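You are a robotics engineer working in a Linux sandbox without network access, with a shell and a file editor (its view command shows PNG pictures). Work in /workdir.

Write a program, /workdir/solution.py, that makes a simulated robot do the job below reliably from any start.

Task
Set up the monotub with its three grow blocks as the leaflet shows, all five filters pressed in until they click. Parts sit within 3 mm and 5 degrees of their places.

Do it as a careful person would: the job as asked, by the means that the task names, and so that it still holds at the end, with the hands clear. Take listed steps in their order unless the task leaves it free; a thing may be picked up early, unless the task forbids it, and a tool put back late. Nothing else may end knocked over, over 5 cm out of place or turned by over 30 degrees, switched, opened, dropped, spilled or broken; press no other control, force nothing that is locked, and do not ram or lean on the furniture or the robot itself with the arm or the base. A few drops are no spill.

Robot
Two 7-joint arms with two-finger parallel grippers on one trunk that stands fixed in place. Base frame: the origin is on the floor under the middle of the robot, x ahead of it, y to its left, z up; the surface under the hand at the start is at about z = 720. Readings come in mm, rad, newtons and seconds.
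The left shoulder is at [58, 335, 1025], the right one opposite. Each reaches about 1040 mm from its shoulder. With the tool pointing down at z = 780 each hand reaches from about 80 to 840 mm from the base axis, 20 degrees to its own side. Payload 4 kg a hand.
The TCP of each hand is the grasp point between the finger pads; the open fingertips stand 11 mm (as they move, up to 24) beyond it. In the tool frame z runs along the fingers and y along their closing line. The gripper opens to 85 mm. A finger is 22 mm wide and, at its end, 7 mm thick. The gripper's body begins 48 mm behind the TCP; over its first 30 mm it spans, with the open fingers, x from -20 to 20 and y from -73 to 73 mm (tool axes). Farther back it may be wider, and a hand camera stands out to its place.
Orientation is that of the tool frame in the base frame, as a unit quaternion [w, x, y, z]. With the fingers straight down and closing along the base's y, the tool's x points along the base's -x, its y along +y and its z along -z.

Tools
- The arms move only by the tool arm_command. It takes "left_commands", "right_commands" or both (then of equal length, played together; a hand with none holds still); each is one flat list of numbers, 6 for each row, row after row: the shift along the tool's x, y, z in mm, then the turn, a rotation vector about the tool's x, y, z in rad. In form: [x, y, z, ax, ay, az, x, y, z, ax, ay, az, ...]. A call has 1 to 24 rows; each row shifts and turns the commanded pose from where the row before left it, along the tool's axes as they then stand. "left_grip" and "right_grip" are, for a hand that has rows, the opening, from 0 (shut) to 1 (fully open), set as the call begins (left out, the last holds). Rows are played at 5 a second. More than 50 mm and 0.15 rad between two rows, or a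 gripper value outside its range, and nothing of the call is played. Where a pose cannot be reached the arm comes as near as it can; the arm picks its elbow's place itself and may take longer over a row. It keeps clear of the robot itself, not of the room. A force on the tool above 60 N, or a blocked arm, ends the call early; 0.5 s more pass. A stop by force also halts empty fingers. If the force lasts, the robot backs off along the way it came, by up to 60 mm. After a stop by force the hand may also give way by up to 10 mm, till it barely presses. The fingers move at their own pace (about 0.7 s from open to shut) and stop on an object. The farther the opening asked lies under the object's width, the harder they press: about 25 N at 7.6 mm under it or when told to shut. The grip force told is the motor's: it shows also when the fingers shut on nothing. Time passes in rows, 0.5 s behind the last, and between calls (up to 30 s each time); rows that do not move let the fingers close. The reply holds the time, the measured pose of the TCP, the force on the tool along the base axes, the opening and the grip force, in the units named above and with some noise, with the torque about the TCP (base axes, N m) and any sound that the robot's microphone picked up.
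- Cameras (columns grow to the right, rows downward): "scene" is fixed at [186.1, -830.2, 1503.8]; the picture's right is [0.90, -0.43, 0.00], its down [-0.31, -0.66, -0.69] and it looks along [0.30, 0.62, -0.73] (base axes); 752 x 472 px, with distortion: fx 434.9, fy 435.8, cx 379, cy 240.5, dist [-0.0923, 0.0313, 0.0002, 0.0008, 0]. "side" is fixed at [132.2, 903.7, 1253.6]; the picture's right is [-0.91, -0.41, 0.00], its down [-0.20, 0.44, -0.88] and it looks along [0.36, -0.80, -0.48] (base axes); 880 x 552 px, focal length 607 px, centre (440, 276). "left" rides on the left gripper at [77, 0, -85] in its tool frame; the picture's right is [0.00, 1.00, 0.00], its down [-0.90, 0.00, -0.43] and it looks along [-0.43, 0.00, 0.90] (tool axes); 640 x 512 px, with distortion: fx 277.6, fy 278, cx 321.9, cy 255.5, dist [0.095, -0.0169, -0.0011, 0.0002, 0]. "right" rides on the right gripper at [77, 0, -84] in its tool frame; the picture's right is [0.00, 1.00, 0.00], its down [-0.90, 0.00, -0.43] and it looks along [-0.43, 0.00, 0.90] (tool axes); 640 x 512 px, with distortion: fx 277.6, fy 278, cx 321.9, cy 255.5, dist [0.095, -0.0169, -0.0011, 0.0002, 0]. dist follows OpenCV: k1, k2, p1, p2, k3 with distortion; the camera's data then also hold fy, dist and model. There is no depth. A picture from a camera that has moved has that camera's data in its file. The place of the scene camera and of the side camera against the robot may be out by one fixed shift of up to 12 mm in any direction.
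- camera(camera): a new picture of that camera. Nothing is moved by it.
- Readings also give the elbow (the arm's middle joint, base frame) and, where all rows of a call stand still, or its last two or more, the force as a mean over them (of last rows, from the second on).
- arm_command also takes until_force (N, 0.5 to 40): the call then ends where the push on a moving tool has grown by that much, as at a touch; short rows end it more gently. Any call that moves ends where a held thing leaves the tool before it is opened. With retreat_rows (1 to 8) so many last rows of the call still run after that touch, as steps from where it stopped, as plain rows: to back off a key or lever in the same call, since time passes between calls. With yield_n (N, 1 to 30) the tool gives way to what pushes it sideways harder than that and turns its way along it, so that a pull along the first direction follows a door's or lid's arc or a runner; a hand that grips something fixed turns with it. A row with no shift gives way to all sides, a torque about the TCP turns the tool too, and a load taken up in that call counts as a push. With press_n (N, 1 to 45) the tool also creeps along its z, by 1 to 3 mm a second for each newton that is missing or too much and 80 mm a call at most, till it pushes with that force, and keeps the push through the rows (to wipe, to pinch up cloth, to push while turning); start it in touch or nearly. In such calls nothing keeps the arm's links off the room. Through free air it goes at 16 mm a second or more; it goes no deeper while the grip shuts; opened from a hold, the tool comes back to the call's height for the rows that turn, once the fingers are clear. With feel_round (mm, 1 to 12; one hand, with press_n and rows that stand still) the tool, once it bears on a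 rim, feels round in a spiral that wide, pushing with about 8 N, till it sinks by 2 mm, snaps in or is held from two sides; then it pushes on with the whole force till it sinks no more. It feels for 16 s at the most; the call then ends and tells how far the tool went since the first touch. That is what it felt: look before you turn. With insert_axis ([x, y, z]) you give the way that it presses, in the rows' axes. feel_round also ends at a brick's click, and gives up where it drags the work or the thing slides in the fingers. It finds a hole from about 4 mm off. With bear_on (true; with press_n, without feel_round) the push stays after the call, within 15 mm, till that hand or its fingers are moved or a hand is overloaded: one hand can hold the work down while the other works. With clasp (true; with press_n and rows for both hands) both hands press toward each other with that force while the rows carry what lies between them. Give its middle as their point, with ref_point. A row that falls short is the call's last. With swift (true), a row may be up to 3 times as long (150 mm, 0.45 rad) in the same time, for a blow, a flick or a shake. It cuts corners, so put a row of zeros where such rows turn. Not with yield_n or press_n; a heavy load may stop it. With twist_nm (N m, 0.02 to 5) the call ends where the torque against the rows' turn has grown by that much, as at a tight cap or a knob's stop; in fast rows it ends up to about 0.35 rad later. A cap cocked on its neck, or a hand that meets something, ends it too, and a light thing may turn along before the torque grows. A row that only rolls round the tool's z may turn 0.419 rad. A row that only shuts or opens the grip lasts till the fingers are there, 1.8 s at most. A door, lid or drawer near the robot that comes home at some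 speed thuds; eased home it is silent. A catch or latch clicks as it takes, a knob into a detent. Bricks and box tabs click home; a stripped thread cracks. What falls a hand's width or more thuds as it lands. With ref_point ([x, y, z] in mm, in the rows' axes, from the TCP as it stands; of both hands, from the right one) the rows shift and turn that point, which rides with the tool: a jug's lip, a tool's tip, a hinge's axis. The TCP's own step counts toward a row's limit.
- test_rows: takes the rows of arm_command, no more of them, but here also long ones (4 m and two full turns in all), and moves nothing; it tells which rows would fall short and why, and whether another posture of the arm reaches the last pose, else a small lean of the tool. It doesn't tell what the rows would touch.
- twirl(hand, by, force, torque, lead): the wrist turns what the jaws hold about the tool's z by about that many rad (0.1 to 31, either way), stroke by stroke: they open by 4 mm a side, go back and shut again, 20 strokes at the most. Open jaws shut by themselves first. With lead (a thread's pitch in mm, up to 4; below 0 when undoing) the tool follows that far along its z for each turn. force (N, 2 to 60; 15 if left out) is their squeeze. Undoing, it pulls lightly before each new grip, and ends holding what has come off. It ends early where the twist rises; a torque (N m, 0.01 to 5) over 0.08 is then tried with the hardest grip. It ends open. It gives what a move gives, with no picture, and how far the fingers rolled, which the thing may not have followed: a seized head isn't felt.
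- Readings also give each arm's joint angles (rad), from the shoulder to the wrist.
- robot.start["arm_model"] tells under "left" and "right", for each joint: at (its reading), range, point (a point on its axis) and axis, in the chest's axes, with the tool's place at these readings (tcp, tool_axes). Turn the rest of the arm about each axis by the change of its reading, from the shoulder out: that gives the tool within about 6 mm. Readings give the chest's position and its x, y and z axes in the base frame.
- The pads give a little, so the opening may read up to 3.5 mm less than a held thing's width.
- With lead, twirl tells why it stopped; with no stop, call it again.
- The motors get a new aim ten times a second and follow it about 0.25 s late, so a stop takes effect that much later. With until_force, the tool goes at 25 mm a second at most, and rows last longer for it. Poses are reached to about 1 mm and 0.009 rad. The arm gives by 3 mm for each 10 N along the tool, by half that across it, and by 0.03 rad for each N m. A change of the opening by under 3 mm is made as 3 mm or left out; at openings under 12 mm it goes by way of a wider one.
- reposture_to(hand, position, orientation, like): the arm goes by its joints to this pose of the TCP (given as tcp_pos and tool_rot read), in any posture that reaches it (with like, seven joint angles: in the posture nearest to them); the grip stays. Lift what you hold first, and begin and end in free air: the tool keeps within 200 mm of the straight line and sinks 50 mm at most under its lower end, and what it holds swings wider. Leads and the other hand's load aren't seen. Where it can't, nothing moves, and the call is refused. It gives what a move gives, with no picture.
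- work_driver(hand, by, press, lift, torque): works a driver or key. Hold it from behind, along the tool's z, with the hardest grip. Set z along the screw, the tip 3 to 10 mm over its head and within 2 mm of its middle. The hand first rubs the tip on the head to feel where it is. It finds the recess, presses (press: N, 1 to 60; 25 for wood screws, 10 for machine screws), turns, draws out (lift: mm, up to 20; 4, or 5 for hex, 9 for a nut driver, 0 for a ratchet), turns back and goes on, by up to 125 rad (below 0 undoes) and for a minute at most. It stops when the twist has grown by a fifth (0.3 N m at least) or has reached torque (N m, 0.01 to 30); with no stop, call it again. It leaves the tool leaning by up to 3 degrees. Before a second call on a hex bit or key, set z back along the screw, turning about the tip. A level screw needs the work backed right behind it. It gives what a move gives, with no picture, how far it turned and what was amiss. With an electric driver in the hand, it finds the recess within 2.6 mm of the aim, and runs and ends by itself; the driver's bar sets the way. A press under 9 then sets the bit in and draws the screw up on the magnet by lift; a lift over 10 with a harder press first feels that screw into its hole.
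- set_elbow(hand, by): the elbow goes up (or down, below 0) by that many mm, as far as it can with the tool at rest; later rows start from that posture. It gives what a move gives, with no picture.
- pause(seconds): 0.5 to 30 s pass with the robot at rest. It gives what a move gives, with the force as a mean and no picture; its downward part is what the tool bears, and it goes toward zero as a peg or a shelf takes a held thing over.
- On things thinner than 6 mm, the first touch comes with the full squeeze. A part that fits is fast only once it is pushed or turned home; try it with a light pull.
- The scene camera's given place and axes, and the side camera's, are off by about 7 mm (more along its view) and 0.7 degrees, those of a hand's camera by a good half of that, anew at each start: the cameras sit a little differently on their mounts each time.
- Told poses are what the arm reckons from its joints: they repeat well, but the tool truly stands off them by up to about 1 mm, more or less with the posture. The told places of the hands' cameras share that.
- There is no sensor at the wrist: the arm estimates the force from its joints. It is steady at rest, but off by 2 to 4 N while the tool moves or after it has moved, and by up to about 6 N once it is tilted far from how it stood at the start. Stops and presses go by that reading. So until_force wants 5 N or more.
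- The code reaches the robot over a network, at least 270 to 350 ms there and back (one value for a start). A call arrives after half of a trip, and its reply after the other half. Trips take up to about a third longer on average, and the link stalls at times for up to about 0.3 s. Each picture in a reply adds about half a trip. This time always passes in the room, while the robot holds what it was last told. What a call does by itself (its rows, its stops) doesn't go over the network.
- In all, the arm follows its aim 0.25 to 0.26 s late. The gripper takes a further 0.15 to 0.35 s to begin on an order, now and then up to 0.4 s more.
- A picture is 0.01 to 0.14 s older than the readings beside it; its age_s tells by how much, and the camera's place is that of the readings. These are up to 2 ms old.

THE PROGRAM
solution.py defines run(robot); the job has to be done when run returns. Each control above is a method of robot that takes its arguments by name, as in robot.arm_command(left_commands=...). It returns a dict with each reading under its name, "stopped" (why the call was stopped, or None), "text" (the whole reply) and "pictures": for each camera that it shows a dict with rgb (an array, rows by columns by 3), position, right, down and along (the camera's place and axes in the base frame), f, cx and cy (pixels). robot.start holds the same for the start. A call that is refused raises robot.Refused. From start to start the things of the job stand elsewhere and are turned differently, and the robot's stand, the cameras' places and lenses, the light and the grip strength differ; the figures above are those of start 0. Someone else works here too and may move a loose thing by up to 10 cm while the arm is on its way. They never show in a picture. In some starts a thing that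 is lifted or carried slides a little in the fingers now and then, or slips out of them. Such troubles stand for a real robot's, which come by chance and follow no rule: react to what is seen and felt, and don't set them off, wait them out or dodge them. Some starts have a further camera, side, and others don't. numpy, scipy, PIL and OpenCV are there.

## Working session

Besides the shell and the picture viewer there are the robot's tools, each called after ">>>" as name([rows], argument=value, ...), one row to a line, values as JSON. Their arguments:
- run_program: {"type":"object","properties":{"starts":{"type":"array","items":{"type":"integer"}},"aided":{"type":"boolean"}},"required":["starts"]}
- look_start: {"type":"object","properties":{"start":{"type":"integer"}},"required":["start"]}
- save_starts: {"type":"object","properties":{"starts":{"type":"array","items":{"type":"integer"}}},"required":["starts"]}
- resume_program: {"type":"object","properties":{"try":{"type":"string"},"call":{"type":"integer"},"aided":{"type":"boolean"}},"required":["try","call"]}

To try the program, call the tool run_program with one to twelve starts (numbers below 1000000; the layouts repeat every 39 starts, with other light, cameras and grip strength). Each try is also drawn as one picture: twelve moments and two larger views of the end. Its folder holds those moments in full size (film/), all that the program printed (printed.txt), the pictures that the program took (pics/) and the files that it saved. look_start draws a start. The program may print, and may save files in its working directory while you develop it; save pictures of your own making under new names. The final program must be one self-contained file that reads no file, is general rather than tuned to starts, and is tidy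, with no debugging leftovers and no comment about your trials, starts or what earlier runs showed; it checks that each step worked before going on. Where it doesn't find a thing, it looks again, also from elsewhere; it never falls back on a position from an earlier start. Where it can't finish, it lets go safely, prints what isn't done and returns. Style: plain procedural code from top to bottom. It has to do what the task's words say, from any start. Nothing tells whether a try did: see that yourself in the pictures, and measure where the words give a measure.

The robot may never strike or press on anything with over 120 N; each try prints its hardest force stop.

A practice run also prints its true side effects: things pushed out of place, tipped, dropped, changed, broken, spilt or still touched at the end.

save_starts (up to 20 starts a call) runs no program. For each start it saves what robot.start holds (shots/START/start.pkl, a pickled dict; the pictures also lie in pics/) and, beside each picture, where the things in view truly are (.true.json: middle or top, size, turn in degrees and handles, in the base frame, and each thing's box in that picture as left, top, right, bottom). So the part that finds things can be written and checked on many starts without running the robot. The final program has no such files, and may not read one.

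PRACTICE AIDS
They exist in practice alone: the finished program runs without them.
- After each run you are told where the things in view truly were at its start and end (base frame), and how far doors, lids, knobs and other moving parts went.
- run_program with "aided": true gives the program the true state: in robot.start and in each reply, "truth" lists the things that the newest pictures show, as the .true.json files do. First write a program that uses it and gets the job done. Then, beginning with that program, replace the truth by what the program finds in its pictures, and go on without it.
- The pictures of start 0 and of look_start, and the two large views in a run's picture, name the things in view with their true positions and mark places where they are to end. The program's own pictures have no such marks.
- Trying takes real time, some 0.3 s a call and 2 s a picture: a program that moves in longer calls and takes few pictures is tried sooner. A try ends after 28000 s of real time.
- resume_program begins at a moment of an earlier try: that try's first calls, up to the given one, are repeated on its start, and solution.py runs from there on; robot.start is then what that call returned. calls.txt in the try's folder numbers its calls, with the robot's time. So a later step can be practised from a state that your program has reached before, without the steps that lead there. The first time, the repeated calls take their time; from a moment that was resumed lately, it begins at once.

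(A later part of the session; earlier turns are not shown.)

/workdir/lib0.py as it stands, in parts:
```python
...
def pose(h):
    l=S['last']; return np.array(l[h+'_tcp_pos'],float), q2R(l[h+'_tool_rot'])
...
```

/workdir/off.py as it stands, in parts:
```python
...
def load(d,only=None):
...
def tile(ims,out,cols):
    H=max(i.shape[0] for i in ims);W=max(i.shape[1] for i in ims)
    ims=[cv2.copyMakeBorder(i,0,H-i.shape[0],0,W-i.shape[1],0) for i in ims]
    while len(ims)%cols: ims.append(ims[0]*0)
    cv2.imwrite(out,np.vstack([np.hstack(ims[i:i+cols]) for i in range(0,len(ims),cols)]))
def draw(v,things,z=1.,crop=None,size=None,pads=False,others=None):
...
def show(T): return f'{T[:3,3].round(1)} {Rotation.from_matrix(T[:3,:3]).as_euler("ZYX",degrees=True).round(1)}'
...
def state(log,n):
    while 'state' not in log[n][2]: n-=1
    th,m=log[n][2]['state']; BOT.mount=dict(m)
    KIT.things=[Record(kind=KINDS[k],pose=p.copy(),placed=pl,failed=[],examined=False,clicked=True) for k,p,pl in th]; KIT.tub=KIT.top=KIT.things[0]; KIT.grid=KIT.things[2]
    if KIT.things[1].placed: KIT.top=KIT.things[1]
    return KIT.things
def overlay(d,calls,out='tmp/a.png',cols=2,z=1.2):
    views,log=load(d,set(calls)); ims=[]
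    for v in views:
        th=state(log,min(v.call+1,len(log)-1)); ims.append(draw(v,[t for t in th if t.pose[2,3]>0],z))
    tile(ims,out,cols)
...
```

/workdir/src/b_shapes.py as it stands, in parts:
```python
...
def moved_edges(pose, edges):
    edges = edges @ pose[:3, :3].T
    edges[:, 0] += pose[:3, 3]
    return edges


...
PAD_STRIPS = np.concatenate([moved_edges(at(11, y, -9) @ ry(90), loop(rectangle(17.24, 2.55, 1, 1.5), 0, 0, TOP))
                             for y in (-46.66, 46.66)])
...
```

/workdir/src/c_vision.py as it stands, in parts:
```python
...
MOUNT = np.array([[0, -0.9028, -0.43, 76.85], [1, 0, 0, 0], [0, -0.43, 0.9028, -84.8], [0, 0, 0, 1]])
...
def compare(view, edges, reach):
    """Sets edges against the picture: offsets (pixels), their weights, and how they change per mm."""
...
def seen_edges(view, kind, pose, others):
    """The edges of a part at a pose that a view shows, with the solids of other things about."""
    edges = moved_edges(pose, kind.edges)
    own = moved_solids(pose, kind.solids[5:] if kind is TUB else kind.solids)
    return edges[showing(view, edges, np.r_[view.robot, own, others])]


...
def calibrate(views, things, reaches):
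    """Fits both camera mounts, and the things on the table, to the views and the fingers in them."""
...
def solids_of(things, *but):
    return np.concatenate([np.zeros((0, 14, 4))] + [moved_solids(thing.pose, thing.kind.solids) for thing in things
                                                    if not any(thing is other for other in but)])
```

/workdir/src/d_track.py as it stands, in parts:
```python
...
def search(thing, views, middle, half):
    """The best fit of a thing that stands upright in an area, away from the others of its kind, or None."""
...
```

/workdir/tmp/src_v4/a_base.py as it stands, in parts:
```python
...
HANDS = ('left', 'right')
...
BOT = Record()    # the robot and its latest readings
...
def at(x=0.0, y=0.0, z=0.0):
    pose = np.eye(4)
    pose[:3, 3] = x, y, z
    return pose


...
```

View /workdir/tmp/a.png

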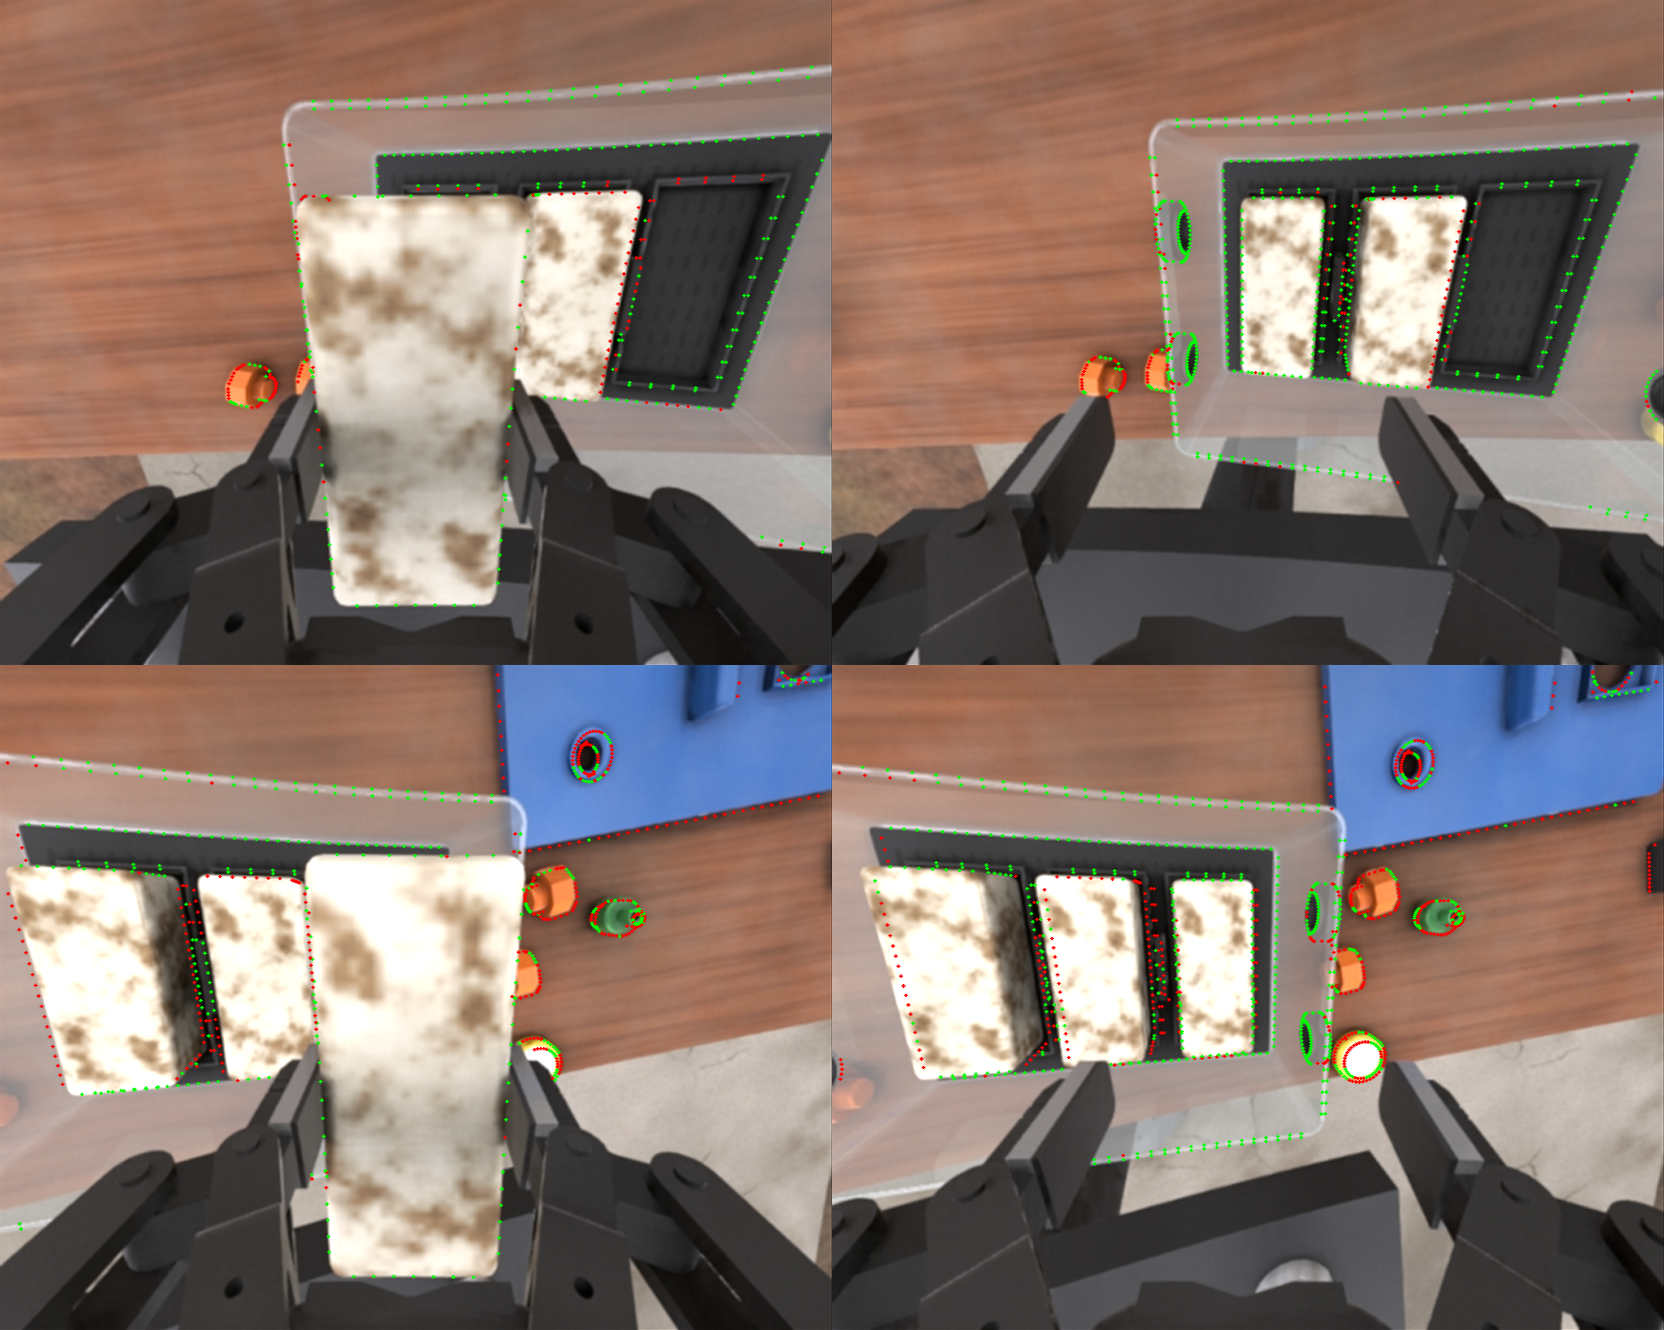

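```bash
cd /workdir; export OPENBLAS_NUM_THREADS=1; python3 -c "
from off import *
overlay('runs/025_start4',[40,67,162,164],z=1.4)
views,log=load('runs/025_start4',{164}); th=state(log,165); print([show(t.pose) for t in th[:6]]); print([show(inv(MOUNT)@m) for m in BOT.mount.values()])"; grep -E "trim|survey" runs/025_start4/log.txt | cut -c1-100
```

```text
['[ 458.8 -215.4  720. ] [82.4  0.   0. ]', '[ 634.1 -565.4  720. ] [-88.3  -0.    0. ]', '[ 458.5 -218.1  724. ] [82.6 -0.   0. ]', '[ 470.9 -129.9  732. ] [82.4  0.   0. ]', '[ 448.  -296.7  732. ] [82.2  0.   0. ]', '[ 459.5 -212.6  732. ] [82.6  0.   0. ]']
['[1.3 2.  2.5] [-0.2 -0.1  0.2]', '[-2.3  1.3  2.4] [-0.2  0.2  0.1]']
11 t19 survey [('tub', '(458.9 -215.4 720.0 | 0.0 0.0 82.4)'), ('lid', '(634.1 -565.4 720.0 | 0.0 -0
40 t110 trim left 1.27 0.84 399
54 t143 trim right 0.04 0.87 404
67 t166 trim right 0.04 0.87 442
94 t218 trim left 0.62 0.87 265
128 t278 trim left 0.32 0.83 256
162 t343 trim right -0.32 0.88 262
164 t346 trim right -0.1 0.87 411
```

View /workdir/tmp/a.png

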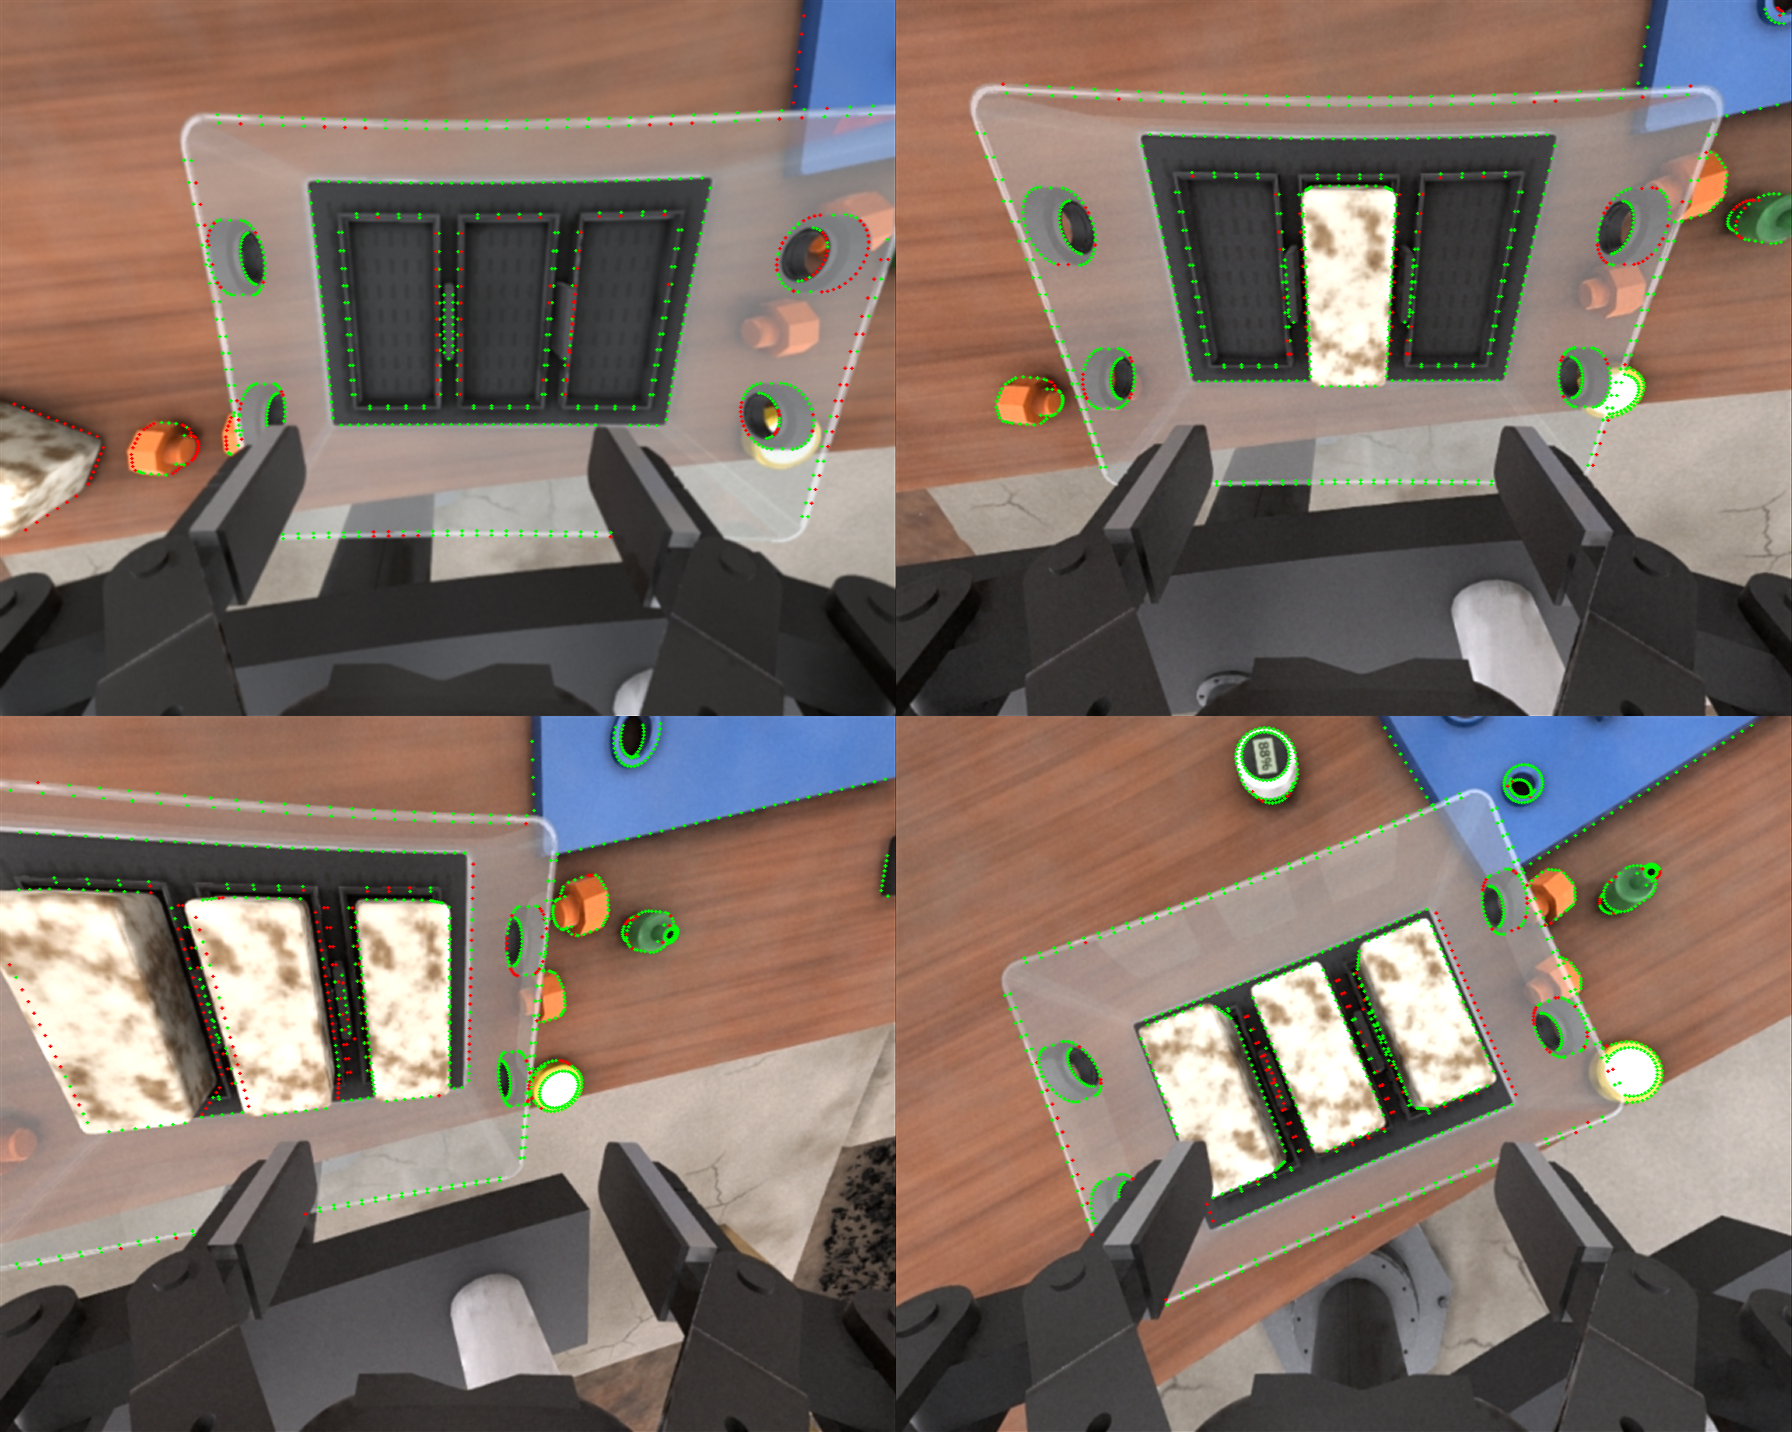

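```bash
cd /workdir; export OPENBLAS_NUM_THREADS=1; cat > tmp/cal4.py <<'EOF'
import sys; sys.path.insert(0,'/workdir')
from off import *
import off
d=sys.argv[1]
views,log=load(d,set(range(0,12)))
th=state(log,12)
def rep(tag):
    print(tag,[show(inv(MOUNT)@m) for m in BOT.mount.values()])
    out=[]
    for v in views:
        w=[];
        for t in th:
            e=seen_edges(v,t.kind,t.pose,solids_of(th,t))
            if len(e): o,ww,_=compare(v,e,1.5); w.append(ww)
        o,pw,_=compare(v,moved_edges(v.tool,PAD_STRIPS),1.5)
        out.append('%s%d:%.2f/%d p%.2f'%(v.hand[0],v.call,np.concatenate(w).mean(),len(np.concatenate(w)),pw.mean()))
    print('   ',' '.join(out))
rep('survey')
for k in range(3):
    calibrate(views,th,(4,3,2,2,1.5)); rep('again')
print([show(t.pose) for t in th[:3]])
tile([draw(v,th,1.0,pads=True) for v in views if v.hand=='left'],'tmp/a.png',2)
EOF
python3 tmp/cal4.py runs/025_start4
```

```text
survey ['[1.3 2.3 1.5] [-0.2 -0.1  0.2]', '[-2.4  1.2  2.6] [-0.2  0.2  0.1]']
    r0:0.69/1447 p0.95 l0:0.62/1039 p0.82 l3:0.57/410 p0.80 r4:0.79/1055 p0.92 l6:0.50/375 p0.83 r7:0.68/578 p0.95 l9:0.53/866 p0.82 r11:0.55/1161 p0.92
again ['[1.3 2.5 1.1] [-0.2 -0.1  0.2]', '[-2.4  1.2  2.6] [-0.2  0.2  0.1]']
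    r0:0.69/1447 p0.96 l0:0.64/1040 p0.81 l3:0.54/410 p0.79 r4:0.79/1055 p0.92 l6:0.50/372 p0.82 r7:0.68/578 p0.95 l9:0.54/866 p0.82 r11:0.55/1164 p0.93
again ['[1.4 2.5 1.1] [-0.2 -0.1  0.2]', '[-2.4  1.2  2.6] [-0.2  0.2  0.1]']
    r0:0.69/1447 p0.96 l0:0.64/1040 p0.81 l3:0.54/410 p0.80 r4:0.79/1055 p0.92 l6:0.50/372 p0.82 r7:0.68/578 p0.95 l9:0.54/866 p0.82 r11:0.55/1164 p0.92
again ['[1.3 2.5 1.1] [-0.2 -0.1  0.2]', '[-2.4  1.2  2.6] [-0.2  0.2  0.1]']
    r0:0.69/1447 p0.95 l0:0.64/1040 p0.81 l3:0.54/410 p0.80 r4:0.79/1055 p0.92 l6:0.50/372 p0.82 r7:0.68/578 p0.95 l9:0.54/866 p0.82 r11:0.55/1164 p0.92
['[ 458.9 -215.5  720. ] [82.4  0.   0. ]', '[ 634.1 -565.4  720. ] [-88.3  -0.    0. ]', '[686.7 139.9 720. ] [-59.6   0.   -0. ]']
```

View /workdir/tmp/a.png

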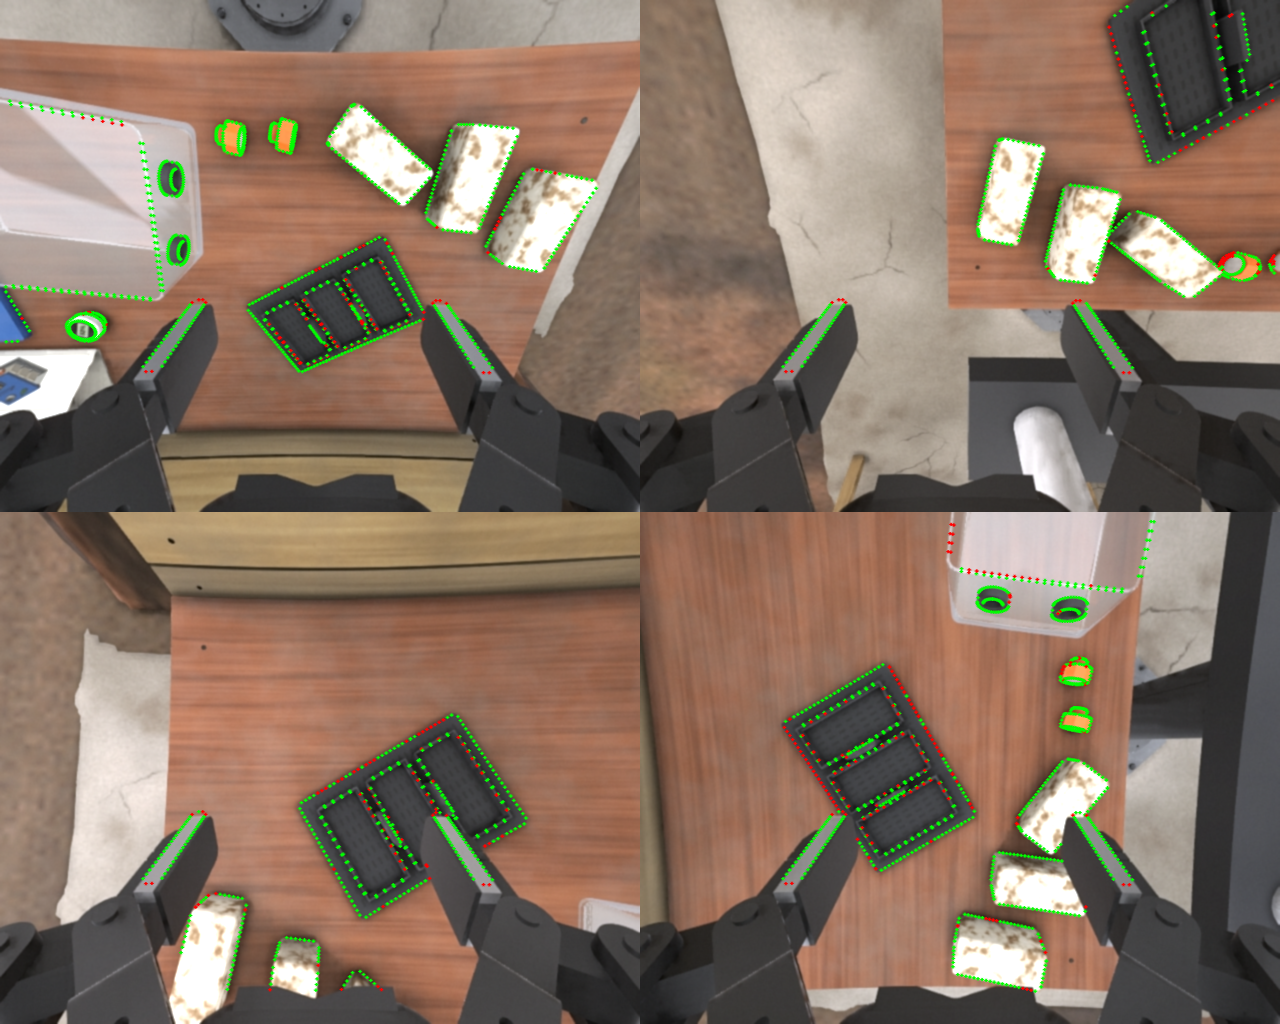

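```bash
cd /workdir; export OPENBLAS_NUM_THREADS=1; cat >> tmp/cal4.py <<'EOF'
base=dict(BOT.mount); poses=[t.pose.copy() for t in th]
for dz in (-4,-2,2,4):
    BOT.mount=dict(base); BOT.mount['left']=at(z=dz)@base['left']
    for t,p in zip(th,poses): t.pose=p.copy()
    calibrate(views,[],(3,2,2,1.5)); print(dz,show(inv(MOUNT)@BOT.mount['left']),end=' ')
    calibrate(views,th,(4,3,2,2,1.5)); calibrate(views,th,(4,3,2,2,1.5)); rep('->')
EOF
python3 tmp/cal4.py runs/025_start4 | tail -8
cat > tmp/padstat.py <<'EOF'
import sys; sys.path.insert(0,'/workdir')
from off import *
out=[]
for d in sorted(sum([glob.glob(a) for a in sys.argv[1:]],[])):
    views,log=load(d,set(range(0,12))); th=state(log,12); s=d[5:].replace('start','')
    ends=np.abs(PAD_STRIPS[:,1,1])>0.9
    for h in HANDS:
        w=np.array([compare(v,moved_edges(v.tool,PAD_STRIPS),1.5)[1] for v in views if v.hand==h])
        s+=' %.2f/%.2f'%(w.mean(),w[:,ends].mean())+('!' if w[:,ends].mean()<0.4 else '')
    out.append(s)
print(' | '.join(out))
EOF
python3 tmp/padstat.py 'runs/02[1-5]*'
```

```text
-4 [ 1.3  4.3 -2.8] [-0.1 -0.   0.2] -> ['[1.3 2.5 1. ] [-0.2 -0.1  0.2]', '[-2.4  1.2  2.6] [-0.2  0.2  0.1]']
    r0:0.69/1447 p0.96 l0:0.64/1040 p0.81 l3:0.53/411 p0.81 r4:0.79/1055 p0.92 l6:0.50/372 p0.83 r7:0.68/578 p0.95 l9:0.54/866 p0.82 r11:0.55/1164 p0.92
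-2 [ 1.3  2.9 -0.1] [-0.1 -0.   0.1] -> ['[1.3 2.5 1.1] [-0.2 -0.1  0.2]', '[-2.4  1.2  2.6] [-0.2  0.2  0.1]']
    r0:0.69/1447 p0.95 l0:0.64/1040 p0.81 l3:0.54/411 p0.79 r4:0.79/1055 p0.92 l6:0.50/372 p0.83 r7:0.68/578 p0.95 l9:0.54/866 p0.82 r11:0.55/1163 p0.92
2 [1.1 1.1 3.6] [-0.2  0.   0.1] -> ['[1.3 2.5 1.1] [-0.2 -0.1  0.2]', '[-2.4  1.2  2.6] [-0.2  0.2  0.1]']
    r0:0.69/1447 p0.96 l0:0.64/1040 p0.81 l3:0.54/411 p0.79 r4:0.79/1055 p0.92 l6:0.50/372 p0.82 r7:0.68/578 p0.95 l9:0.54/866 p0.82 r11:0.55/1163 p0.93
4 [1.2 0.4 4.6] [-0.1  0.  -0.1] -> ['[1.3 2.5 1.1] [-0.2 -0.1  0.2]', '[-2.4  1.2  2.6] [-0.2  0.2  0.1]']
    r0:0.69/1447 p0.96 l0:0.64/1040 p0.80 l3:0.54/411 p0.80 r4:0.79/1055 p0.92 l6:0.50/372 p0.82 r7:0.68/578 p0.95 l9:0.54/866 p0.81 r11:0.55/1162 p0.92
021_1 0.88/0.51 0.92/0.61 | 021_10 0.87/0.12! 0.89/0.36! | 021_12 0.91/0.61 0.95/0.81 | 021_15 0.09/0.07! 0.13/0.05! | 021_18 0.03/0.05! 0.15/0.14! | 021_2 0.91/0.64 0.93/0.59 | 021_20 0.85/0.03! 0.89/0.73 | 021_21 0.78/0.67 0.92/0.58 | 021_28 0.23/0.23! 0.06/0.05! | 021_36 0.84/0.06! 0.87/0.14! | 022_21 0.78/0.66 0.92/0.65 | 022_3 0.84/0.44 0.90/0.38! | 022_5 0.86/0.04! 0.86/0.13! | 022_6 0.87/0.19! 0.88/0.48 | 022_8 0.88/0.36! 0.90/0.55 | 022_9 0.96/0.78 0.86/0.62 | 023_13 0.88/0.08! 0.88/0.31! | 023_19 0.90/0.24! 0.93/0.64 | 023_24 0.88/0.31! 0.91/0.51 | 023_26 0.92/0.65 0.88/0.75 | 023_29 0.87/0.02! 0.94/0.65 | 023_30 0.83/0.24! 0.90/0.38! | 023_32 0.88/0.12! 0.92/0.50 | 023_35 0.89/0.61 0.87/0.19! | 023_37 0.87/0.19! 0.86/0.07! | 023_38 0.93/0.70 0.89/0.32! | 024_0 0.85/0.49 0.95/0.84 | 024_11 0.94/0.77 0.93/0.61 | 024_14 0.95/0.80 0.85/0.78 | 024_16 0.75/0.05! 0.88/0.23! | 024_17 0.89/0.15! 0.92/0.59 | 024_19 0.90/0.24! 0.88/0.15! | 024_22 0.91/0.45 0.91/0.57 | 024_35 0.89/0.45 0.88/0.25! | 024_4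 0.82/0.04! 0.93/0.70 | 024_7 0.88/0.33! 0.86/0.09! | 025_11 0.94/0.78 0.90/0.37! | 025_17 0.88/0.09! 0.92/0.61 | 025_19 0.89/0.19! 0.91/0.47 | 025_23 0.89/0.49 0.92/0.67 | 025_25 0.88/0.29! 0.85/0.15! | 025_27 0.90/0.32! 0.90/0.25! | 025_31 0.92/0.69 0.88/0.27! | 025_33 0.92/0.60 0.91/0.38! | 025_34 0.87/0.66 0.90/0.39! | 025_4 0.82/0.05! 0.94/0.73
```

```bash
cd /workdir; for s in 33 31 19 27; do echo == $s; grep -E "take (grow)|put (grow)|LEVEL (grow)|locate tub|lowered" runs/025_start$s/log.txt | cut -c1-100 | tail -n +8 | sed -E 's/ t[0-9]+ / /; s/\| -?0.0 -?0.0/|/'; done; cat tmp/part.py | head -30
```

```text
== 33
60 locate tub (-0.1 0.2 -0.0 | -0.0) 0.87 444
60 LEVEL grow block (0.1 0.5 0.0 | 0.1) 0.94 66
60 take grow block left [179.   0.   0.] 22.3 70
72 locate tub (-0.1 -0.0 -0.0 | 0.1) 0.86 80
72 put grow block [208.   0.  10.] 6.9
78 lowered (-0.1 -0.2 0.7 | -0.0 0.1 0.2) [ 1.3 -0.8 -0.7]
86 locate tub (-0.2 0.1 -0.0 | -0.0) 0.85 262
86 LEVEL grow block (-0.3 0.8 0.0 | -0.7) 0.94 66
86 take grow block left [157.   0.  -0.] 20.3 70
98 locate tub (0.1 -0.8 0.0 | -0.0) 0.82 82
98 put grow block [207.   0. -11.] 6.0
106 lowered (-0.6 0.4 0.9 | -0.0 0.1 -0.1) [-0.2 -0.1 -2.8]
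114 locate tub (-0.2 0.4 0.0 | 0.0) 0.86 260
114 LEVEL grow block (-0.1 -0.1 0.0 | 0.3) 0.91 66
117 locate tub (0.6 -0.9 -0.0 | 0.1) 0.81 399
== 31
61 locate tub (0.6 0.0 0.0 | 0.0) 0.9 444
61 LEVEL grow block (-0.3 -0.6 -0.0 | -0.1) 0.94 66
61 take grow block left [160.   0.   0.] 15.3 70
78 locate tub (-0.3 0.0 -0.0 | 0.0) 0.85 89
78 put grow block [162.   0. -11.] 4.2
86 lowered (0.0 -0.2 -0.1 | 0.1 0.2 -0.3) [-1.1 -0.2 -2.2]
94 locate tub (0.2 0.3 -0.0 | -0.0) 0.91 275
94 LEVEL grow block (-1.1 -1.1 -0.0 | -0.4) 0.94 66
94 take grow block left [195.   0.  -0.] 27.4 70
111 locate tub (0.2 0.0 -0.0 | 0.0) 0.88 103
111 put grow block [162.  -0.  10.] 8.0
118 lowered (-0.3 0.1 -0.0 | 0.2 0.2 -0.1) [-0.3 -1.5 -1.9]
126 locate tub (-0.1 -0.5 -0.0 | -0.0) 0.85 276
126 LEVEL grow block (0.9 -0.5 -0.0 | -0.2) 0.94 66
129 locate tub (-0.6 0.2 -0.0 | -0.0) 0.83 399
== 19
66 locate tub (-0.3 0.7 0.0 | 0.0) 0.84 439
66 LEVEL grow block (-0.3 0.2 0.0 | 0.0) 0.93 54
66 take grow block left [272.  15.   0.] 23.8 70
78 locate tub (0.3 -1.0 -0.0 | 0.1) 0.83 104
78 put grow block [212.  15.  11.] 7.0
84 lowered (-0.4 0.8 0.7 | 0.3 0.2 0.0) [ 1.5  0.4 -2. ]
92 locate tub (-0.1 0.2 -0.0 | 0.1) 0.86 253
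92 LEVEL grow block (-1.6 -0.3 0.0 | 0.8) 0.93 54
92 take grow block left [178.  10.  -0.] 24.5 70
104 locate tub (0.2 0.3 0.0 | -0.0) 0.89 60
104 put grow block [207.  10. -10.] 6.6
114 lowered (-0.9 0.4 0.3 | 0.3 0.2 0.0) [ 0.6  1.3 -2.1]
122 locate tub (-0.0 0.3 -0.0 | -0.1) 0.86 256
122 LEVEL grow block (1.0 0.5 0.0 | -0.6) 0.93 54
125 locate tub (0.2 -0.4 -0.0 | -0.1) 0.87 391
== 27
59 locate tub (-0.2 -0.0 0.0 | -0.0) 0.85 440
59 LEVEL grow block (-0.3 -0.9 0.0 | 0.1) 0.94 66
59 take grow block left [152.   0.   0.] 18.5 70
71 locate tub (0.4 0.2 -0.0 | 0.1) 0.87 95
71 put grow block [180.  -0. -10.] 5.1
80 lowered (-0.3 -0.3 0.1 | 0.1 0.2 0.0) [ 1.4  1.6 -4.4]
88 locate tub (-0.0 -0.1 -0.0 | -0.1) 0.85 284
88 LEVEL grow block (0.1 0.0 0.0 | -0.5) 0.94 66
88 take grow block left [203.   0.   0.] 26.6 70
112 locate tub (-0.2 -0.2 -0.0 | 0.0) 0.86 625
122 take grow block left [182.  -0.  -0.] 69.4 74.5
151 locate tub (-0.1 -0.0 0.0 | 0.0) 0.88 1216
161 take grow block right [-182.    5.    0.] 14.5 70
172 locate tub (-2.9 0.4 -0.0 | 0.1) 0.83 66
172 put grow block [-179.    5.   10.] 5.6
180 lowered (0.1 -0.5 0.8 | 0.1 0.2 0.0) [2.1 1.  0.1]
188 locate tub (3.2 -0.2 -0.0 | -0.1) 0.81 260
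188 LEVEL grow block (-2.0 -0.9 0.0 | 0.0) 0.91 54
190 locate tub (-0.1 -0.2 0.0 | -0.0) 0.78 440
import sys; sys.path.insert(0,'/workdir')
from off import *
import off
off.note=lambda *a:None
def toolof(r,h):
    w,x,y,z=r[h+'_tool_rot']; T=at(*r[h+'_tcp_pos']); T[:3,:3]=Rotation.from_quat([x,y,z,w]).as_matrix(); return T
for d in sorted(sum([glob.glob(a) for a in sys.argv[1:]],[]),key=lambda d:int(d.split('start')[-1])):
    L=open(d+'/log.txt').read().split('\n'); jobs=[]
    for l in L:
        if ' take ' in l: hand='left' if ' left ' in l else 'right'
        if ' put grow' in l: put=l
        if ' lowered ' in l: low=int(l.split()[0])
        if ' SITS grow' in l: jobs.append((hand,low,int(l.split()[0]),put))
    views,log=load(d,{j[2] for j in jobs})
    for (hand,low,c,put),v in zip(jobs,views):
        th0=state(log,low); T0=th0[0].pose
        th=state(log,c+1); T=fit_thing(th[0],th[0].pose,[v]).pose
        tool=toolof(log[low][2],hand)
        b=min(th[3:6],key=lambda b:norm(b.pose[:2,3]-tool[:2,3])); P=fit_thing(b,b.pose,[v]).pose
        p=(inv(T)@P)[:3,3]
        if abs(p[0])<40: continue
        s=np.sign(p[0]); row=[]
        for k in range(low,low+4):
            r=log[k][2]; w=r[hand+'_grip_width']; loc=inv(T0)@toolof(r,hand)
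            tips=carry(loc,[(x,y*w/2,fingertip(w)) for x in(-11,11) for y in(-1,1)])
            row.append('%.1f(w%.1f f%.1f)'%(np.sort(s*tips[:,0])[1]-55,w,s*(np.array(r[hand+'_contact_force'])@T0[:3,0])))
        print(d[9:],hand,put.split('block')[1][:20],'tip',*row,'| block out %.1f'%(s*p[0]-82.5),'in T0 %.1f'%(s*(inv(T0)@P)[0,3]-82.5))
```

```bash
cd /workdir; export OPENBLAS_NUM_THREADS=1; sed -i 's/range(low,low+4)/(low,low+1,low+2,low+5)/' tmp/part.py; python3 tmp/part.py 'runs/025*'
```

```text
start4 left  [171.   5. -10.] 6. tip -6.8(w54.7 f-0.4) -9.7(w61.6 f-0.1) -5.8(w61.6 f-1.7) -1.1(w61.6 f-0.8) | block out -0.5 in T0 -0.5
start4 left  [175.  10.  11.] 10 tip -4.6(w54.7 f-1.1) -7.5(w61.9 f2.3) -4.8(w61.6 f0.2) 0.5(w61.6 f-1.1) | block out -3.3 in T0 -1.0
start4 right  [-188.   -0.   13.] tip -5.3(w55.1 f-1.8) -8.6(w61.9 f-0.4) -4.2(w61.6 f-1.8) -0.2(w61.9 f-2.5) | block out -0.7 in T0 -0.0
start11 left  [195.  10.  10.] 6. tip -6.6(w54.8 f-0.5) -9.6(w61.6 f0.9) -5.6(w61.3 f-0.8) -1.4(w61.6 f-1.0) | block out -1.7 in T0 -1.8
start11 left  [193.   5. -11.] 6. tip -5.5(w54.8 f0.5) -8.3(w62.1 f2.8) -4.6(w61.6 f1.0) 0.7(w61.6 f-0.1) | block out 0.5 in T0 0.7
start17 left  [175.   0. -10.] 5. tip -5.7(w54.9 f0.2) -8.9(w61.6 f1.7) -4.8(w61.1 f-1.0) -0.4(w61.6 f-1.0) | block out -0.8 in T0 -0.3
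start17 left  [175.   1.  11.] 7. tip -5.9(w54.9 f1.1) -8.0(w61.6 f3.7) -5.1(w61.1 f-0.8) -0.7(w61.6 f-1.9) | block out -1.0 in T0 -1.6
start19 left  [212.  15.  11.] 7. tip -6.6(w55.2 f0.4) -8.5(w61.5 f2.4) -6.1(w61.1 f-1.5) -1.4(w61.5 f0.2) | block out -2.0 in T0 -2.1
start19 left  [207.  10. -10.] 6. tip -5.9(w54.8 f0.9) -9.1(w61.5 f2.4) -5.0(w61.1 f-0.4) -0.5(w61.1 f0.6) | block out -0.7 in T0 -0.5
start23 left  [ 99.   1. -10.] 6. tip -5.2(w55.3 f-0.9) -8.2(w61.9 f0.5) -5.3(w61.6 f-2.2) 0.5(w61.6 f-2.0) | block out 0.4 in T0 0.3
start23 left  [99.  0. 10.] 6.4 tip -5.7(w54.7 f0.3) -8.5(w61.6 f0.7) -4.8(w61.6 f-1.1) -0.7(w61.6 f-2.4) | block out -0.8 in T0 -0.9
start25 left  [ 79.  15. -11.] 8. tip -5.7(w54.7 f0.5) -7.7(w62.1 f1.9) -5.5(w61.2 f-1.1) 0.6(w61.5 f-1.8) | block out 0.6 in T0 0.2
start25 left  [84. 10. 11.] 7.3 tip -6.1(w54.7 f1.2) -9.4(w61.5 f2.4) -4.7(w61.2 f1.2) -0.3(w61.2 f-1.0) | block out -1.1 in T0 -1.0
start27 left  [180.  -0. -10.] 5. tip -6.6(w54.8 f1.6) -9.6(w62.0 f4.4) -5.5(w61.6 f0.6) 0.2(w61.6 f-0.7) | block out 0.3 in T0 0.3
start27 right  [-179.    5.   10.] tip -6.0(w55.2 f-1.0) -9.3(w61.6 f0.4) -4.8(w61.6 f-0.6) -0.6(w61.6 f-1.5) | block out 2.1 in T0 -1.1
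start31 left  [162.   0. -11.] 4. tip -6.7(w55.2 f-0.5) -9.2(w62.0 f1.8) -5.8(w61.6 f-1.1) -1.1(w61.6 f-2.1) | block out -1.4 in T0 -1.2
start31 left  [162.  -0.  10.] 8. tip -4.9(w54.8 f1.5) -7.9(w61.6 f3.6) -5.1(w61.6 f1.8) 0.0(w61.6 f0.4) | block out 0.1 in T0 0.2
start33 left  [208.   0.  10.] 6. tip -5.9(w55.2 f1.3) -8.3(w62.0 f2.4) -5.7(w61.5 f-2.0) -0.3(w61.5 f-1.6) | block out -0.5 in T0 -0.5
start33 left  [207.   0. -11.] 6. tip -6.5(w54.8 f0.0) -9.3(w62.0 f2.2) -5.9(w61.5 f0.1) 0.5(w61.5 f-0.0) | block out 0.2 in T0 0.4
start34 left  [180.   1. -11.] 5. tip -5.5(w54.8 f1.9) -8.9(w61.7 f3.0) -5.0(w61.7 f0.3) 0.3(w61.7 f0.3) | block out 0.2 in T0 0.5
start34 left  [180.   0.  10.] 5. tip -5.2(w54.8 f-1.7) -7.6(w62.0 f0.5) -5.6(w61.7 f-2.3) -0.8(w61.7 f-1.7) | block out -0.9 in T0 -1.0
```

```bash
cd /workdir; python3 - <<'EOF'
import glob,re,numpy as np
rows={}
for d in glob.glob('runs/02[34]_*'):
    cur=None
    for l in open(d+'/log.txt'):
        if ' take ' in l: cur=l.split()[3]; k=0
        if ' locate tub' in l and cur:
            n=int(l.split()[-1]); sh=float(l.split()[-2]); m=re.search(r'\((\S+) (\S+)',l); e=np.hypot(float(m[1]),float(m[2]))
            rows.setdefault((cur,min(k,4)),[]).append((n,sh,e)); k+=1
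for k,v in sorted(rows.items()):
    v=np.array(v); print(k,len(v),'count',np.percentile(v[:,0],[0,10,50,100]),'share',np.percentile(v[:,1],[0,10,50]).round(2),'move',np.percentile(v[:,2],[50,90,100]).round(1))
EOF
```

```text
('drain', 0) 23 count [250.  264.8 306.  343. ] share [0.8  0.81 0.85] move [0.5 1.3 2.2]
('drain', 1) 23 count [357.  375.8 404.  945. ] share [0.59 0.67 0.79] move [0.7 1.7 2.3]
('grow', 0) 69 count [  59.    71.8  120.  1705. ] share [0.61 0.73 0.83] move [0.4 1.4 4. ]
('grow', 1) 63 count [124.  253.4 278.  447. ] share [0.73 0.8  0.85] move [0.4 0.6 2.2]
('grow', 2) 2 count [118.  201.7 536.5 955. ] share [0.8  0.81 0.85] move [0.6 0.6 0.6]
('grow', 3) 1 count [271. 271. 271. 271.] share [0.83 0.83 0.83] move [0.6 0.6 0.6]
('lid', 0) 19 count [ 155.   159.8  195.  1247. ] share [0.75 0.79 0.82] move [0.6 1.6 2.1]
('lid', 1) 1 count [1129. 1129. 1129. 1129.] share [0.76 0.76 0.76] move [0.6 0.6 0.6]
('lid', 2) 1 count [856. 856. 856. 856.] share [0.75 0.75 0.75] move [0.1 0.1 0.1]
('lid', 3) 1 count [1256. 1256. 1256. 1256.] share [0.81 0.81 0.81] move [0.9 0.9 0.9]
('lid', 4) 7 count [ 863.   871.4 1135.  1296. ] share [0.75 0.75 0.78] move [0.6 0.9 0.9]
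('vent', 0) 79 count [110.  179.2 205.  345. ] share [0.37 0.63 0.76] move [0.8 2.3 3.1]
('vent', 1) 79 count [202. 217. 237. 275.] share [0.57 0.62 0.74] move [0.7 1.9 2.8]
('vent', 2) 79 count [110.  180.6 206.  338. ] share [0.59 0.65 0.77] move [0.8 1.8 3.8]
('vent', 3) 79 count [ 70.   77.8 159.  359. ] share [0.44 0.56 0.71] move [1.  2.5 3.4]
('vent', 4) 34 count [ 104.   234.2  440.  1599. ] share [0.64 0.69 0.84] move [0.5 1.5 2.5]
```

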